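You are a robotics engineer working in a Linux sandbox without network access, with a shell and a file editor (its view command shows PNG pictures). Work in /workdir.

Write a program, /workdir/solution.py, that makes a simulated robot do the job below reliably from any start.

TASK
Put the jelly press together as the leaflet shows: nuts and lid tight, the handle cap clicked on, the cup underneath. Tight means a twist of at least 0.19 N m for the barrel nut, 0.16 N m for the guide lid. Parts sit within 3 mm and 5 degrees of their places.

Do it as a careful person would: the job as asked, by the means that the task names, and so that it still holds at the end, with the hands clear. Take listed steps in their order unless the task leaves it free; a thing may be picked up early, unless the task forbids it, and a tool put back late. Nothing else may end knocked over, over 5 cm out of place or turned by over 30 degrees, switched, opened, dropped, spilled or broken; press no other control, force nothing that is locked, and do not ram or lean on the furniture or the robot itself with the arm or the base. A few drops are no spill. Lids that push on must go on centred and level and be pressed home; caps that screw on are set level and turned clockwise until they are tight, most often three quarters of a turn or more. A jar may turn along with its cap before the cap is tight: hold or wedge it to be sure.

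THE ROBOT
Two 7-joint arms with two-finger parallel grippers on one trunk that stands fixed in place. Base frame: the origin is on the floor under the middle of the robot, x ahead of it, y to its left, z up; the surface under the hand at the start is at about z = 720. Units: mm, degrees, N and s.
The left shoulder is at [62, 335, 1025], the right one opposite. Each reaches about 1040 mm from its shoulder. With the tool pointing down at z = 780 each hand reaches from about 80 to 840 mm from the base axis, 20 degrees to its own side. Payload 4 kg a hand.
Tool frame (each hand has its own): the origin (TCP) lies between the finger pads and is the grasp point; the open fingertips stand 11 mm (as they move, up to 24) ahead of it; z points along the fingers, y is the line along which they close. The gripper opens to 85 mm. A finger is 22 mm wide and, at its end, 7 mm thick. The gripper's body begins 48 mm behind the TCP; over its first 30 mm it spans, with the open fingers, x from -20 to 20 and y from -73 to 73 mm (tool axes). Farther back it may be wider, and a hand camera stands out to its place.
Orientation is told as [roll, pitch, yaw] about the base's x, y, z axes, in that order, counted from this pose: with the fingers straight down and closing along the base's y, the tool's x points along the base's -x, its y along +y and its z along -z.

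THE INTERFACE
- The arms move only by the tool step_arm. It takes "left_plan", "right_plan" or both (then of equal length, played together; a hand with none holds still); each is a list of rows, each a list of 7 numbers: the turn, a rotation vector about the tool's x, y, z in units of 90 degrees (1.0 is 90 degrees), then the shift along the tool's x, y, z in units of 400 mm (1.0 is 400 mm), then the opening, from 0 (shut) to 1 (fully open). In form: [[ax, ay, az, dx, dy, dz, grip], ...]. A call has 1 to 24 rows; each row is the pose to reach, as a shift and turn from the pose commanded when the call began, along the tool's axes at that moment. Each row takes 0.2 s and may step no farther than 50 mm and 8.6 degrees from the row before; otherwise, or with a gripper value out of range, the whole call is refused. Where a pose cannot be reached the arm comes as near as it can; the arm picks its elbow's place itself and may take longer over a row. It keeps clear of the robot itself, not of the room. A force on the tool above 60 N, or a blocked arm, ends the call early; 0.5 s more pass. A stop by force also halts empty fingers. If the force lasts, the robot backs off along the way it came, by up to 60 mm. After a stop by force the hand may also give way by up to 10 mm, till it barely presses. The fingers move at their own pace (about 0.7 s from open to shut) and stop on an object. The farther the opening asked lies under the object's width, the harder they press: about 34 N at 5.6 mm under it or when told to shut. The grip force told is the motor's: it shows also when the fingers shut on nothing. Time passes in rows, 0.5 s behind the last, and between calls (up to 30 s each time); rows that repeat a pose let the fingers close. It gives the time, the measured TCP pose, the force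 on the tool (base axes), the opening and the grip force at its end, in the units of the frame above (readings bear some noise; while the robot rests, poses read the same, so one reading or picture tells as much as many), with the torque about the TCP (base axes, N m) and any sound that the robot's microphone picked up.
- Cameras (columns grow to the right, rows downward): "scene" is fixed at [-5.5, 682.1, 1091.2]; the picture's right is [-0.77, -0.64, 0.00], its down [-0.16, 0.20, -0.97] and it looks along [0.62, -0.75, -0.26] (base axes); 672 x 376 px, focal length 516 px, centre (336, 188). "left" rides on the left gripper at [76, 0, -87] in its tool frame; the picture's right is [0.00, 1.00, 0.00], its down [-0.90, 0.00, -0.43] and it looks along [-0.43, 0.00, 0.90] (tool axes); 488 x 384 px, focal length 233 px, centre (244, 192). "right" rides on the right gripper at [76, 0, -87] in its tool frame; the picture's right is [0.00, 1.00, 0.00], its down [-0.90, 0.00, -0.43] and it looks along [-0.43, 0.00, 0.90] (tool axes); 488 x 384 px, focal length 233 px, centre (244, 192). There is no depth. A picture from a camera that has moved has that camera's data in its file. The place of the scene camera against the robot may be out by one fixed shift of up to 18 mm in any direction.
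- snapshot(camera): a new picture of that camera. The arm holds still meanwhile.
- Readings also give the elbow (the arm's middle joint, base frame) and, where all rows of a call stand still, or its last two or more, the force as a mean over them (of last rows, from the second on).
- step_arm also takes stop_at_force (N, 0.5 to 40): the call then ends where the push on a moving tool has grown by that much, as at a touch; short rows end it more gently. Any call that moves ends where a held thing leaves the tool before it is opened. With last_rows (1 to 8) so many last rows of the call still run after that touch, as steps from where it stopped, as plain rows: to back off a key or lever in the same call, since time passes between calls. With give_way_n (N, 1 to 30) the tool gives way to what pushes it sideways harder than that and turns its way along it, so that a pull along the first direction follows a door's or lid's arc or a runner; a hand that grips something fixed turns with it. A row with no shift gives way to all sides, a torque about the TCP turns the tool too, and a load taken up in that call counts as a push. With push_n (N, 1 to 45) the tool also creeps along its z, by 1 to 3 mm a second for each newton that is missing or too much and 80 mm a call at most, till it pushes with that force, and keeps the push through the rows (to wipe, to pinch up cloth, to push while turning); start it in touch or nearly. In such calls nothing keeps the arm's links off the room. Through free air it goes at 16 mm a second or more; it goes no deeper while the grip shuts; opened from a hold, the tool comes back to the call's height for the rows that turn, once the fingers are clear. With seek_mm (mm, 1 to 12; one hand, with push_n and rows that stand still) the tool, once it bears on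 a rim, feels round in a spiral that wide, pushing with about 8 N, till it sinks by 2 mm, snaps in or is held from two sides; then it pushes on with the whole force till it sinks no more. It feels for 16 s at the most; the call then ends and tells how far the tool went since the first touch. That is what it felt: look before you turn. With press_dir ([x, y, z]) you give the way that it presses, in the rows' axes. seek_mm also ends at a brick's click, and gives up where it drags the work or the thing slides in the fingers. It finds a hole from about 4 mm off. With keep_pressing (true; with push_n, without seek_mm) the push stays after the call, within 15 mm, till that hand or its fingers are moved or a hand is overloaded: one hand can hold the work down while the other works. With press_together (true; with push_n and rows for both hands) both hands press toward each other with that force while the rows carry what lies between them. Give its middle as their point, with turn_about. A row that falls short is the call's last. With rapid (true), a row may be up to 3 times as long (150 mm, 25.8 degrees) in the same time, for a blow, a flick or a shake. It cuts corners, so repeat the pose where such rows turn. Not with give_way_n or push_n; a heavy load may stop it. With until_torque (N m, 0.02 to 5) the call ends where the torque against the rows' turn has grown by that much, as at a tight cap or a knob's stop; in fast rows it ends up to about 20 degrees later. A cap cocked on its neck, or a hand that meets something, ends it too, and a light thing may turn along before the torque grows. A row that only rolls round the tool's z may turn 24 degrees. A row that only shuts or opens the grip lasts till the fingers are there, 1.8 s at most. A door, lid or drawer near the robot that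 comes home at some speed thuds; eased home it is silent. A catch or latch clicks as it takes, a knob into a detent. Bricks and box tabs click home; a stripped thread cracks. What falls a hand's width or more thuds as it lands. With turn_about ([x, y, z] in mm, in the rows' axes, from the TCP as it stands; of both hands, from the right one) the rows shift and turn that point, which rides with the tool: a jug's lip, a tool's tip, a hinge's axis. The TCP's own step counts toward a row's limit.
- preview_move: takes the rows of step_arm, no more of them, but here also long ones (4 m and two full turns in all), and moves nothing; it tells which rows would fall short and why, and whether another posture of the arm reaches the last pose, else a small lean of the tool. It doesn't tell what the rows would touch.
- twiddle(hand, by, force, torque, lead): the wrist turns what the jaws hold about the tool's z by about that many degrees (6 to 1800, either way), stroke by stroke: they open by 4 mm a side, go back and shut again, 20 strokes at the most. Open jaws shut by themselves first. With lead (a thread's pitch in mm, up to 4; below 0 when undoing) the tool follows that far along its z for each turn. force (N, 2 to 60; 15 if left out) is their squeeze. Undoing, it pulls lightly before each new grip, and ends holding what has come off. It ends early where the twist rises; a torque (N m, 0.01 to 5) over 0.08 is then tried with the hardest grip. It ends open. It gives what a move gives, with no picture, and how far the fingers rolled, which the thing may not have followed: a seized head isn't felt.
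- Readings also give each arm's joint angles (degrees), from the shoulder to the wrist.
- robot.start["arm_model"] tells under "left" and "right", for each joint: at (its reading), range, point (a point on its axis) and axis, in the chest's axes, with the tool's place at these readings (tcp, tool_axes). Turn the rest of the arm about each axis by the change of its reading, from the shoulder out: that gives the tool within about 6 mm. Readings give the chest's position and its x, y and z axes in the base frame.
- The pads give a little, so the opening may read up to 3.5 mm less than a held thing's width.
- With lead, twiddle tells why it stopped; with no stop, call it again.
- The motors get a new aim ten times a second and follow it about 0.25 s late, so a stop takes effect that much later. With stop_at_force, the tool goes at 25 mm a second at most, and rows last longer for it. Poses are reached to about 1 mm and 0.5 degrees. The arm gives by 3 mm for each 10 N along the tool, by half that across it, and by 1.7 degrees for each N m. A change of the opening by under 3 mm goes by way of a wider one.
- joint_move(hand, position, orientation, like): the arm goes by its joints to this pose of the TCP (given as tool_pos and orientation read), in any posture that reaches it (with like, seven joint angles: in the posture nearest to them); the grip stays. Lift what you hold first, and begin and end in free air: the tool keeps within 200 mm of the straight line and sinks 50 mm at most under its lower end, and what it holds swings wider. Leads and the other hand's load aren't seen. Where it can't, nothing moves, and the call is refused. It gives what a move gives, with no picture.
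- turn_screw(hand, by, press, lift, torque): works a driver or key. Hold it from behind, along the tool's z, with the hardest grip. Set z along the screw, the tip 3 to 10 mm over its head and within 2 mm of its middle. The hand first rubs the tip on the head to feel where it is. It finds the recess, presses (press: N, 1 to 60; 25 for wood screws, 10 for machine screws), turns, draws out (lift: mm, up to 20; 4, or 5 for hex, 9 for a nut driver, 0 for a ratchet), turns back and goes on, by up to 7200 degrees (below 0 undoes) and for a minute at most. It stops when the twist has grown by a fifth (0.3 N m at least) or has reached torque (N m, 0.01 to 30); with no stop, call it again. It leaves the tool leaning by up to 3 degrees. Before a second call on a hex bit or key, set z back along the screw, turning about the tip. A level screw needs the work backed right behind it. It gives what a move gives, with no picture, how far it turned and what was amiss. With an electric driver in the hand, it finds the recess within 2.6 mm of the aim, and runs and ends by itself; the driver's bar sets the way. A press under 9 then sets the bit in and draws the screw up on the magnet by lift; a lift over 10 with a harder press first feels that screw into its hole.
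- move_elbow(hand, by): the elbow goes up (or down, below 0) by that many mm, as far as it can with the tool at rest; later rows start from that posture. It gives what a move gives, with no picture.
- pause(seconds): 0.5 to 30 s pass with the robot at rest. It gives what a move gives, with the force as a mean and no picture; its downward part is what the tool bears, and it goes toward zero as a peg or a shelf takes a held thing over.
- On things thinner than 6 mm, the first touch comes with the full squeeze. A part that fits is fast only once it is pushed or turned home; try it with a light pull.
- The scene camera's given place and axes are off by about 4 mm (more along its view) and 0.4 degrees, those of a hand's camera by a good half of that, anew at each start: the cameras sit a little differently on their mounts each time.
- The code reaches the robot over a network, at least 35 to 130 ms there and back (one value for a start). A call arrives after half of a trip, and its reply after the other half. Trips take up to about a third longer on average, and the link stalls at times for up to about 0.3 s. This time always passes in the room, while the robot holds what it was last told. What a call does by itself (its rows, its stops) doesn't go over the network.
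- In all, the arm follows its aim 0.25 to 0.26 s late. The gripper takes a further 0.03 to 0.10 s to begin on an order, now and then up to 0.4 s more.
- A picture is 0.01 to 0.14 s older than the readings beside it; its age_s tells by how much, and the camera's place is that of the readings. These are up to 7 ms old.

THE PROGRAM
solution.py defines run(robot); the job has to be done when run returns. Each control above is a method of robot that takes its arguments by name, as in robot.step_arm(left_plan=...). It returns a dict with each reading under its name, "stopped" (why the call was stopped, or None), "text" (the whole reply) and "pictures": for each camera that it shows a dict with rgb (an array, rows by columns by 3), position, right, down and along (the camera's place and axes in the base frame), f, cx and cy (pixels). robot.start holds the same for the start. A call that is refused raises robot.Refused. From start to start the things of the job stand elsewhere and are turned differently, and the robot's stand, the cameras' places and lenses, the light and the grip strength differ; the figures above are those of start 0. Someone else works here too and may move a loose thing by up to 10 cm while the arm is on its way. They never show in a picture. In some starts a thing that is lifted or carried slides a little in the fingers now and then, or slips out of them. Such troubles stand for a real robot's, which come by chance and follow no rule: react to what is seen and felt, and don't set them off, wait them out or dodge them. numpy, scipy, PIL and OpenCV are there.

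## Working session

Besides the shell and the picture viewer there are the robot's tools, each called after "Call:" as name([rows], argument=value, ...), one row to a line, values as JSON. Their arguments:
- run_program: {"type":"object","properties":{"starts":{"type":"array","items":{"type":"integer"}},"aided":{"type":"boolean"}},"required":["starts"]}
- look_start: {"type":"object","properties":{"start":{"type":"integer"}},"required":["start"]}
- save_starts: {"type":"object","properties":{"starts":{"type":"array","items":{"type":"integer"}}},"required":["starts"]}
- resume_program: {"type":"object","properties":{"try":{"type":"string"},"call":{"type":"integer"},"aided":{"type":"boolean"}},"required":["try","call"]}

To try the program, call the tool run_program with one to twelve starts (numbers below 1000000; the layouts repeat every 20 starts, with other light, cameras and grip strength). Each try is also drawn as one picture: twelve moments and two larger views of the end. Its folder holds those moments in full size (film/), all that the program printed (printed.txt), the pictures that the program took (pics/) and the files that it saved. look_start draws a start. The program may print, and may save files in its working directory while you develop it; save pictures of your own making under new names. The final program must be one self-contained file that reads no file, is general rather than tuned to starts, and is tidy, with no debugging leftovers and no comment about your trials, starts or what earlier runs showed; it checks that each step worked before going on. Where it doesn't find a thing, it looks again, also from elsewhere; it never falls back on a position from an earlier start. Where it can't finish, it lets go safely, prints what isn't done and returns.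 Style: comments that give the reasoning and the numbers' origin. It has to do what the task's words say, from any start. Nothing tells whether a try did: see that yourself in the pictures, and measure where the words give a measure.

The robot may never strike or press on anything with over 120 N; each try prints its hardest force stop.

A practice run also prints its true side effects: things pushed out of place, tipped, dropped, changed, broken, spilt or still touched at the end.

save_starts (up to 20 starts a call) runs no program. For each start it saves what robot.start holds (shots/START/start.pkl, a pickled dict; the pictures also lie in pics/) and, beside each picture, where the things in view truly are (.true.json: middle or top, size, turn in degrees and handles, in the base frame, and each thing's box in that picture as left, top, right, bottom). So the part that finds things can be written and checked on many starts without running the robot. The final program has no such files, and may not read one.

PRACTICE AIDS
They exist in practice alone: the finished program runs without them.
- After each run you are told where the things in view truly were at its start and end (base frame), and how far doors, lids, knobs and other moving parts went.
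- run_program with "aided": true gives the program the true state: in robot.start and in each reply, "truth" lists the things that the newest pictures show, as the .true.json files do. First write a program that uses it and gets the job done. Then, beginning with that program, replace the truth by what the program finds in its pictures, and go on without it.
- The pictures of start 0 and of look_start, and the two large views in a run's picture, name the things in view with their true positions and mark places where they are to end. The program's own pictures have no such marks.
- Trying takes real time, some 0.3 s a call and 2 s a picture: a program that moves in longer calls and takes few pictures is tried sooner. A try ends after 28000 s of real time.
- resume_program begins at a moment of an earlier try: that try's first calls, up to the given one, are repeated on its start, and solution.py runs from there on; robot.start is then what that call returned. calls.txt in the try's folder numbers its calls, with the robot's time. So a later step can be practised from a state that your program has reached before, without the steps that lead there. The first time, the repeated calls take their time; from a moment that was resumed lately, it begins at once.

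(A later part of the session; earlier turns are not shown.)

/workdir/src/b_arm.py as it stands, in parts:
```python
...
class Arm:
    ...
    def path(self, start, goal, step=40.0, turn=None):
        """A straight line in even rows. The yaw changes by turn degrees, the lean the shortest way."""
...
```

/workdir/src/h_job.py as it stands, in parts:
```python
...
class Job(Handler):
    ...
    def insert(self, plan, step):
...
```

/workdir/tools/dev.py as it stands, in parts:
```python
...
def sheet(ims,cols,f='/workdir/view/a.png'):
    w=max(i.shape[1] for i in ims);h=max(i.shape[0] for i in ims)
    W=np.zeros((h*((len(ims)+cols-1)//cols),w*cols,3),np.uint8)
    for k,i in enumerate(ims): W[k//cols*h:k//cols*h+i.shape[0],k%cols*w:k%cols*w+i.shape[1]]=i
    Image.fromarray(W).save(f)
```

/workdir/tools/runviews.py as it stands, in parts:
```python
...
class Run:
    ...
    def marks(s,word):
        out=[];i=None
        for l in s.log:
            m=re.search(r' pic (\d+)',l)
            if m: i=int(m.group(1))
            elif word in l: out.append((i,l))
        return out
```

```bash
cd /workdir && grep -h 'lowered nut' runs/016_start*/log.txt | awk '{print $5}' | tr '\n' ' '; echo; grep -v '  pic' runs/018_start25/log.txt | grep -A8 'grip 19\|grip 20' | cut -c1-200; for f in runs/018_start*/log.txt; do grep -v '  pic' $f | grep -B2 -A2 'lowered nut short \(10\|9\|8\)\.' | cut -c1-170; done
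```

```text
0.1 -0.3 0.4 1.2 0.7 10.2 0.5 0.5 0.5 0.6 0.2 -0.2 11.4 0.9 12.4 2.5 2.8 0.0 0.7 0.2 0.6 0.1 0.2 10.3 0.2 0.1 
  692   grip 20.0 37.7 [-0.1 -0.  28.1]
  697   hold 0.34 0.34 shift [ 0.2  0.  -2.3] turn [-0.  -1.3  0. ] true err[-0.3  0.   1. ] slid err[-0.3  0.  -1.3]
  697   stand 0.73 0.5 err[0.9 0.2 0.5] yaw-0.3 was err[ 0.4 -0.   0.5] yaw-0.3
  701   lowered cap short -0.2 xy [0.  0.4] [-0.7  0.2  1. ] 
  705   seated cap 0.55 -0.0 err[0.7 0.  1. ]
  714   touch -1.2
  716 press 15 {} None {'stopped': None, 'time': 715.8}
  717 SHORT [543.9  66.8 966.5] [545.  67. 978.] 1 [ 39.8  48.2   1.9  47.1  -1.5  84.9 -59.7] []
  717 TROUBLE letting go: the arm fell short [('left', array([ 438. ,  479.1, 1081.1]), 85.2), ('right', array([543.9,  66.8, 966.5]), 0.0)]
  148   hold 0.42 0.42 shift [0.3 0.  0.1] turn [-0.  -1.9 -0. ] true err[ 0.5  0.3 -0.2] tilt1 slid err[ 0.5  0.3 -0.1] tilt1
  148   stand 0.78 0.5 err[-0.1  0.4  0.5] yaw-0.0 was err[-0.1 -0.2  0.5] yaw-0.0
  156   lowered nut short 9.6 xy [ 0.9 -0. ] [0.  0.2 0.9] stopped in row 5 (left hand): the force on the tool changed by as much
  175 press 6 {'seek_mm': 4} None {'stopped': None, 'time': 174.7, 'the left tool went since the first touch': [-0.2, 0.1, -0.9]}
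  176   lowered nut short -0.8 xy [-0.  0.] [ 9.9 -4.5  4.4] 
  169   hold 0.44 0.45 shift [ 0.2 -0.  -0.1] turn [-0.  -1.8 -0. ] true err[-2.2 -0.5 -0.6] slid err[-2.2 -0.5 -0.7]
  169   stand 0.53 1.0 err[ 0.2 -0.3  0.5] yaw-0.1 was err[-0.5 -0.   0.5] yaw0.1
  175   lowered nut short 8.7 xy [-0.5  0.7] [ 0.6 -0.1  0.3] stopped in row 6 (right hand): the force on the tool changed by as muc
  177 press 6 {'seek_mm': 4} stopped in row 5 (right hand): it sank and bears again, or is held from two sides; the commanded pose is now the measured one {'stopped': 'st
  178   lowered nut short -1.0 xy [ 0.  -0.1] [ 0.  -0.6  2.6] 
  352   hold 0.38 0.38 shift [0.1 0.  0.4] turn [ 0.  -1.1 -0. ] true err[-0.4 -0.2  0.2] slid err[-0.4 -0.2  0.6]
  352   stand 0.58 0.6 err[0.2 0.2 0.5] yaw-0.0 was err[ 0.2 -0.3  0.5] yaw-0.2
  358   lowered nut short 9.6 xy [-0.1  0. ] [-1.   0.5 -0.5] stopped in row 6 (right hand): the force on the tool changed by as muc
  360 press 6 {'seek_mm': 4} stopped in row 5 (right hand): it sank and bears again, or is held from two sides; the commanded pose is now the measured one {'stopped': 'st
  362   lowered nut short -0.1 xy [-0.1  0. ] [-0.3  0.4  0.9] stopped in row 2 (right hand): the force on the tool changed by as muc
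  351   hold 0.31 0.35 shift [ 0.2 -0.  -0.4] turn [ 0.  -1.8  0. ] true err[-1.4  0.1 -0.7] tilt1 slid err[-1.4  0.1 -1.1] tilt1
  351   stand 0.65 0.5 err[-0.3 -0.5  0.5] yaw-0.1 was err[-0.8 -0.5  0.5] yaw0.0
  356   lowered nut short 10.0 xy [-0.1  0.1] [-0.4  1.   0.9] stopped in row 5 (left hand): the force on the tool changed by as much
  359 press 6 {'seek_mm': 4} stopped in row 5 (left hand): it sank and bears again, or is held from two sides; the commanded pose is now the measured one {'stopped': 'sto
  360   lowered nut short -0.1 xy [0. 0.] [-2.2  0.6  3.2] 
  162   hold 0.36 0.39 shift [ 0.2  0.  -0.3] turn [-0.  -1.7 -0. ] true err[-0.6  1.   0.4] tilt1 slid err[-0.6  1.   0.1] tilt1
  162   stand 0.59 0.7 err[-0.5 -1.   0.5] yaw0.2 was err[-0.7 -0.6  0.5] yaw-0.0
  169   lowered nut short 9.5 xy [-0.1  0.4] [-1.3  0.2  0.7] stopped in row 6 (left hand): the force on the tool changed by as much
  172 press 6 {'seek_mm': 4} stopped in row 5 (left hand): it sank and bears again, or is held from two sides; the commanded pose is now the measured one {'stopped': 'sto
  173   lowered nut short -0.2 xy [ 0.1 -0. ] [-1.4  0.9  2.9] 
  320   hold 0.15 0.38 shift [ 0.  -0.   2.1] turn [-0.  -0.3 -0. ] true err[-1.  -1.1  0.8] tilt1 slid err[-1.  -1.1  2.9] tilt1
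  320   stand 0.62 0.3 err[0.3 0.3 0.5] yaw0.4 was err[0.3 0.1 0.5] yaw0.6
  328   lowered nut short 9.5 xy [-0.4 -0.1] [-0.5 -0.2 -0.4] stopped in row 5 (left hand): the force on the tool changed by as much
  339 press 6 {'seek_mm': 4} stopped in row 5 (left hand): it sank and bears again, or is held from two sides; the commanded pose is now the measured one {'stopped': 'sto
  340   lowered nut short -0.4 xy [ 0.1 -0. ] [-0.7  0.5  0.3] stopped in row 1 (left hand): the force on the tool changed by as much
  149   hold 0.65 0.69 shift [0.2 0.  1. ] turn [-0.  -1.9 -0. ] true err[-0.7 -0.7 -0.4] slid err[-0.7 -0.7  0.6]
  149   stand 0.52 0.4 err[-0.3 -0.4  0.5] yaw0.1 was err[-0.  -0.4  0.5] yaw0.0
  153   lowered nut short 9.7 xy [0.3 0.2] [-0.9  0.8  0.1] stopped in row 5 (left hand): the force on the tool changed by as much
  156 press 6 {'seek_mm': 4} stopped in row 5 (left hand): it sank and bears again, or is held from two sides; the commanded pose is now the measured one {'stopped': 'sto
  157   lowered nut short -0.2 xy [-0.  0.] [-0.8  0.   0.7] stopped in row 1 (left hand): the force on the tool changed by as much
--
  307   hold 0.37 0.42 shift [0.1 0.  0.9] turn [ 0.  -1.1  0. ] true err[0.7 0.1 0.1] tilt1 slid err[0.7 0.1 1. ] tilt1
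  307   stand 0.62 1.6 err[ 0.8 -0.4  0.5] yaw-0.3 was err[-0.  -1.4  0.5] yaw0.0
  314   lowered nut short 9.3 xy [0.6 0.8] [-0.4  1.2 -0.2] stopped in row 5 (left hand): the force on the tool changed by as much
  332 press 6 {'seek_mm': 4} None {'stopped': None, 'time': 331.5, 'the left tool went since the first touch': [-0.2, 0.0, -1.0]}
  332   lowered nut short -1.0 xy [0. 0.] [0.9 1.1 6.7] 
```

Call:
resume_program(try="018_start24", call=90)

```text
start 24: the program ran to its end; ended at 167 s after 6 calls; force stops 0; side effects: none; picture: runs/019_start24/film.png
truly, at the start (base frame, mm): press stand middle [450.0, 18.0, 779.0], turned -90.0 degrees; catch cup middle [282.0, -120.0, 741.0], turned 91.0 degrees; press barrel middle [489.0, 183.0, 750.0], turned 177.0 degrees; pierced basket middle [278.0, 202.0, 753.0], turned 161.0 degrees; plunger middle [449.0, -110.0, 784.0], turned -29.0 degrees; handle bar middle [289.0, 99.0, 727.0], turned -53.0 degrees; barrel nut middle [257.0, 15.0, 728.0], turned 165.0 degrees; barrel nut middle [302.0, 18.0, 728.0], turned -75.0 degrees; guide lid middle [579.0, -114.0, 736.0], turned 0.0 degrees; handle cap middle [205.0, 31.0, 728.0], turned 53.0 degrees; address label middle [568.0, 326.0, 795.0], turned -90.0 degrees; label feeder middle [601.0, 326.0, 757.0], turned -90.0 degrees; red tape gun middle [371.0, 323.0, 749.0], turned 2.0 degrees; leaflet middle [733.0, 27.0, 853.0], turned -89.0 degrees; brown carton right top flap middle [518.0, 496.0, 724.0], turned to -0.0 degrees (shut 90.0, open 0.0); brown carton right wall middle [397.0, 496.0, 724.0], turned to 2.0 degrees (shut 90.0, open 0.0)
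truly, at the end (base frame, mm): press stand middle [450.0, 18.0, 779.0], turned -90.0 degrees; catch cup middle [282.0, -120.0, 741.0], turned 91.0 degrees; press barrel middle [440.0, 17.0, 822.0], turned 90.0 degrees; pierced basket middle [278.0, 202.0, 753.0], turned 161.0 degrees; plunger middle [449.0, -110.0, 784.0], turned -29.0 degrees; handle bar middle [289.0, 99.0, 727.0], turned -53.0 degrees; barrel nut middle [257.0, 15.0, 728.0], turned 165.0 degrees; barrel nut middle [440.0, 83.0, 836.0], turned -66.0 degrees; guide lid middle [579.0, -114.0, 736.0], turned 0.0 degrees; handle cap middle [205.0, 31.0, 728.0], turned 53.0 degrees; red tape gun middle [371.0, 323.0, 749.0], turned 2.0 degrees; address label middle [568.0, 326.0, 795.0], turned -90.0 degrees; leaflet middle [733.0, 27.0, 853.0], turned -89.0 degrees; label feeder middle [601.0, 326.0, 757.0], turned -90.0 degrees; brown carton right wall middle [397.0, 496.0, 724.0], turned to 2.0 degrees (shut 90.0, open 0.0); brown carton right top flap middle [518.0, 496.0, 724.0], turned to -0.0 degrees (shut 90.0, open 0.0)
truly, parts that move: brown carton right top flap turns from 90 (shut) to 0 (open) degrees: -0 at the start, -0 to -0 on the way, -0 at the end; brown carton right wall turns from 90 (shut) to 0 (open) degrees: 2 at the start, 2 to 2 on the way, 2 at the end; brown carton back top flap turns from 90 (shut) to 0 (open) degrees: 0 at the start, 0 to 0 on the way, 0 at the end; brown carton back wall turns from 90 (shut) to 0 (open) degrees: 178 at the start, 178 to 178 on the way, 178 at the end
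start [440.3, 82.4, 865.2] [0.1, -0.1, 39.7] [-0.1, 1.2, 0.3] 24.1 156.3 stopped in row 5 (left hand): the force on the tool changed by as much as was asked; the commanded pose now lies on the row's line, as far along as the tool got
push+give [439.8, 83.3, 855.4] [-0.1, -0.2, 39.6] [0.1, -0.1, 7.6] 24.1 158.9 None
['time: 158.9', "left joints allow a turn about the tool's z of: [120.0, -340.0]"]
still [439.8, 83.3, 855.4] [0.0, -0.3, 39.6] [-0.4, 0.3, 8.2] 24.1 160.1 None
give [439.8, 83.2, 855.4] [0.0, -0.3, 39.6] [0.1, -0.5, 7.1] 24.1 162.7 None
still [439.8, 83.2, 855.3] [0.0, -0.3, 39.6] [1.1, 0.0, 7.2] 24.1 163.9 None
open [439.8, 83.2, 855.3] [0.0, -0.3, 39.6] [-1.4, 0.1, 0.4] 38.0 165.8 None
up24 [439.1, 84.8, 876.3] [-0.3, 0.1, 39.6] [1.0, 0.3, 0.3] 38.0 167.0 None
```

```bash
cd /workdir && grep -h 'TROUBLE carrying' runs/01[68]_start*/log.txt | sed -E 's/stopped in//; s/: the held thing.*one//' | cut -c1-200; grep -A8 'TROUBLE carrying' runs/018_start34/log.txt | cut -c1-150;  grep -A30 'TROUBLE carrying' runs/018_start28/log.txt | cut -c1-170; python3 - <<'EOF'
import sys; sys.path.insert(0,'/workdir/tools')
from runviews import *
ims=[]
for d in ('018_start34','018_start28'):
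    R=Run(d); i=R.marks('TROUBLE carrying')[0][0]
    for k in (1,2,3): ims.append(np.ascontiguousarray(np.array(Image.open(R.fs[i+k]).convert('RGB'))[::-1,::-1]))
    print([t for t in R.V[i+1]['truth'] if t['name'] in('press barrel','handle bar')])
sheet(ims,3)
EOF
```

```text
  115 TROUBLE carrying the barrel:  row 4 (left hand) [('left', array([475.1, 289.8, 843. ]), 0.2), ('right', array([ 330.9, -419.3, 1081.4]), 85.1)]
  499 TROUBLE carrying the basket:  row 7 (right hand) [('left', array([ 439.4,  480.5, 1079.8]), 84.9), ('right', array([342.4, 129.9, 872.3]), 0.0)]
  776 TROUBLE carrying the bar:  row 15 (left hand) [('left', array([394.3,  54.4, 971.4]), 0.1), ('right', array([ 441.4, -480.3, 1079.7]), 85.1)]
  671 TROUBLE carrying the bar:  row 13 (right hand) [('left', array([ 438.9,  480. , 1079.2]), 85.2), ('right', array([491.4, -32.8, 961.6]), 0.0)]
  143 TROUBLE carrying the barrel:  row 8 (left hand) [('left', array([477.6,  40.3, 918.5]), 0.1), ('right', array([ 440.3, -480.4, 1079.5]), 85.5)]
  498 TROUBLE carrying the basket:  row 2 (left hand) [('left', array([387.4, 216.5, 833.3]), 0.0), ('right', array([ 440. , -481.6, 1080.6]), 85.4)]
  143 TROUBLE carrying the barrel: stopped in row 8 (left hand): the held thing left the tool; the commanded pose is now the measured one [('left', ar
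  150    pic 19
  154    pic 20
  171    pic 21
  174    pic 22
  174 stand [0.7, 0.34, 0.32, 0.7] [458.28847932 -53.96601602 720.        ] -76.99388705127681
  181    pic 23
  185    pic 24
  189    pic 25
  776 TROUBLE carrying the bar: stopped in row 15 (left hand): the held thing left the tool; the commanded pose is now the measured one [('left', array([394.3,  54.4, 971
  782    pic 41
  786    pic 42
  791    pic 43
  791   gone cap 0.06 err[15.3 -2.3  0. ]
  791 found cap 0.73 [313.  83. 720.] err[-0.4 -0.2  0. ]
  791 found bar 0.43 [330.  47. 720.] err[-1.7 -0.2 -2. ] yaw2.3 tilt90
  791 bar left at [330.  47. 720.] yaw -97 to -90 pitch 10 [  42.2   23.8   -0.3   94.2    9.4   67.5 -125.8]
  796    pic 44
  796   sees bar 0.39 [-0.7 -0.6  0. ] err[-2.4 -0.9 -2. ] yaw0.4 tilt90
  801    pic 45
  801   sees bar 0.29 [-0.   0.4  0. ] err[-2.4 -0.5 -2. ] yaw0.4 tilt90
  802   grip 14.0 20.5 [-1.  -0.  29.6]
  802 TROUBLE the fingers read 14 mm on the bar [('left', array([329.4,  42.3, 749.8]), 14.0), ('right', array([ 441. , -480.4, 1079.7]), 85.1)]
  813    pic 46
  817    pic 47
  834    pic 48
  837    pic 49
  837 stand [0.55, 0.34, 0.34, 0.38] [439.47840951  67.8496459  720.        ] -89.94650082652515
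  844    pic 50
  849    pic 51
  852    pic 52
  856    pic 53
  873    pic 54
  877    pic 55
  881    pic 56
  885    pic 57
  885 stand 0.66 err[-0.4  0.1  0.5] yaw-0.2 [array([ 0.87,  0.63, -2.18, -0.04, -0.3 , -0.03]), array([-2.23,  0.95, -4.56,  0.09, -0.13, -0.23])]
  885 found cap 0.69 [312.  83. 720.] err[-0.6  0.   0. ]
  885 found cup 0.64 [284. -78. 720.] err[-0.4 -0.9  0. ] yaw0.1
  885 found bar 0.46 [330.  47. 720.] err[-0.3  0.2 -2. ] yaw-2.6 tilt90
[{'name': 'press barrel', 'centre': [490.0, 155.0, 745.0], 'size': [154.0, 49.0, 60.0], 'yaw': -10.0, 'tilt': 90, 'foot_top_z': [706.0, 784.0]}, {'name': 'handle bar', 'centre': [297.0, -123.0, 727.0], 'size': [90.0, 18.0, 14.0], 'yaw': 125.0, 'tilt': 0, 'foot_top_z': [720.0, 734.0]}]
[{'name': 'press barrel', 'centre': [440.0, 67.0, 822.0], 'size': [154.0, 49.0, 60.0], 'yaw': -89.0, 'tilt': 0, 'foot_top_z': [792.0, 852.0]}, {'name': 'handle bar', 'centre': [332.0, 47.0, 729.0], 'size': [90.0, 18.0, 14.0], 'yaw': -99.0, 'tilt': 90, 'foot_top_z': [720.0, 738.0]}]
```

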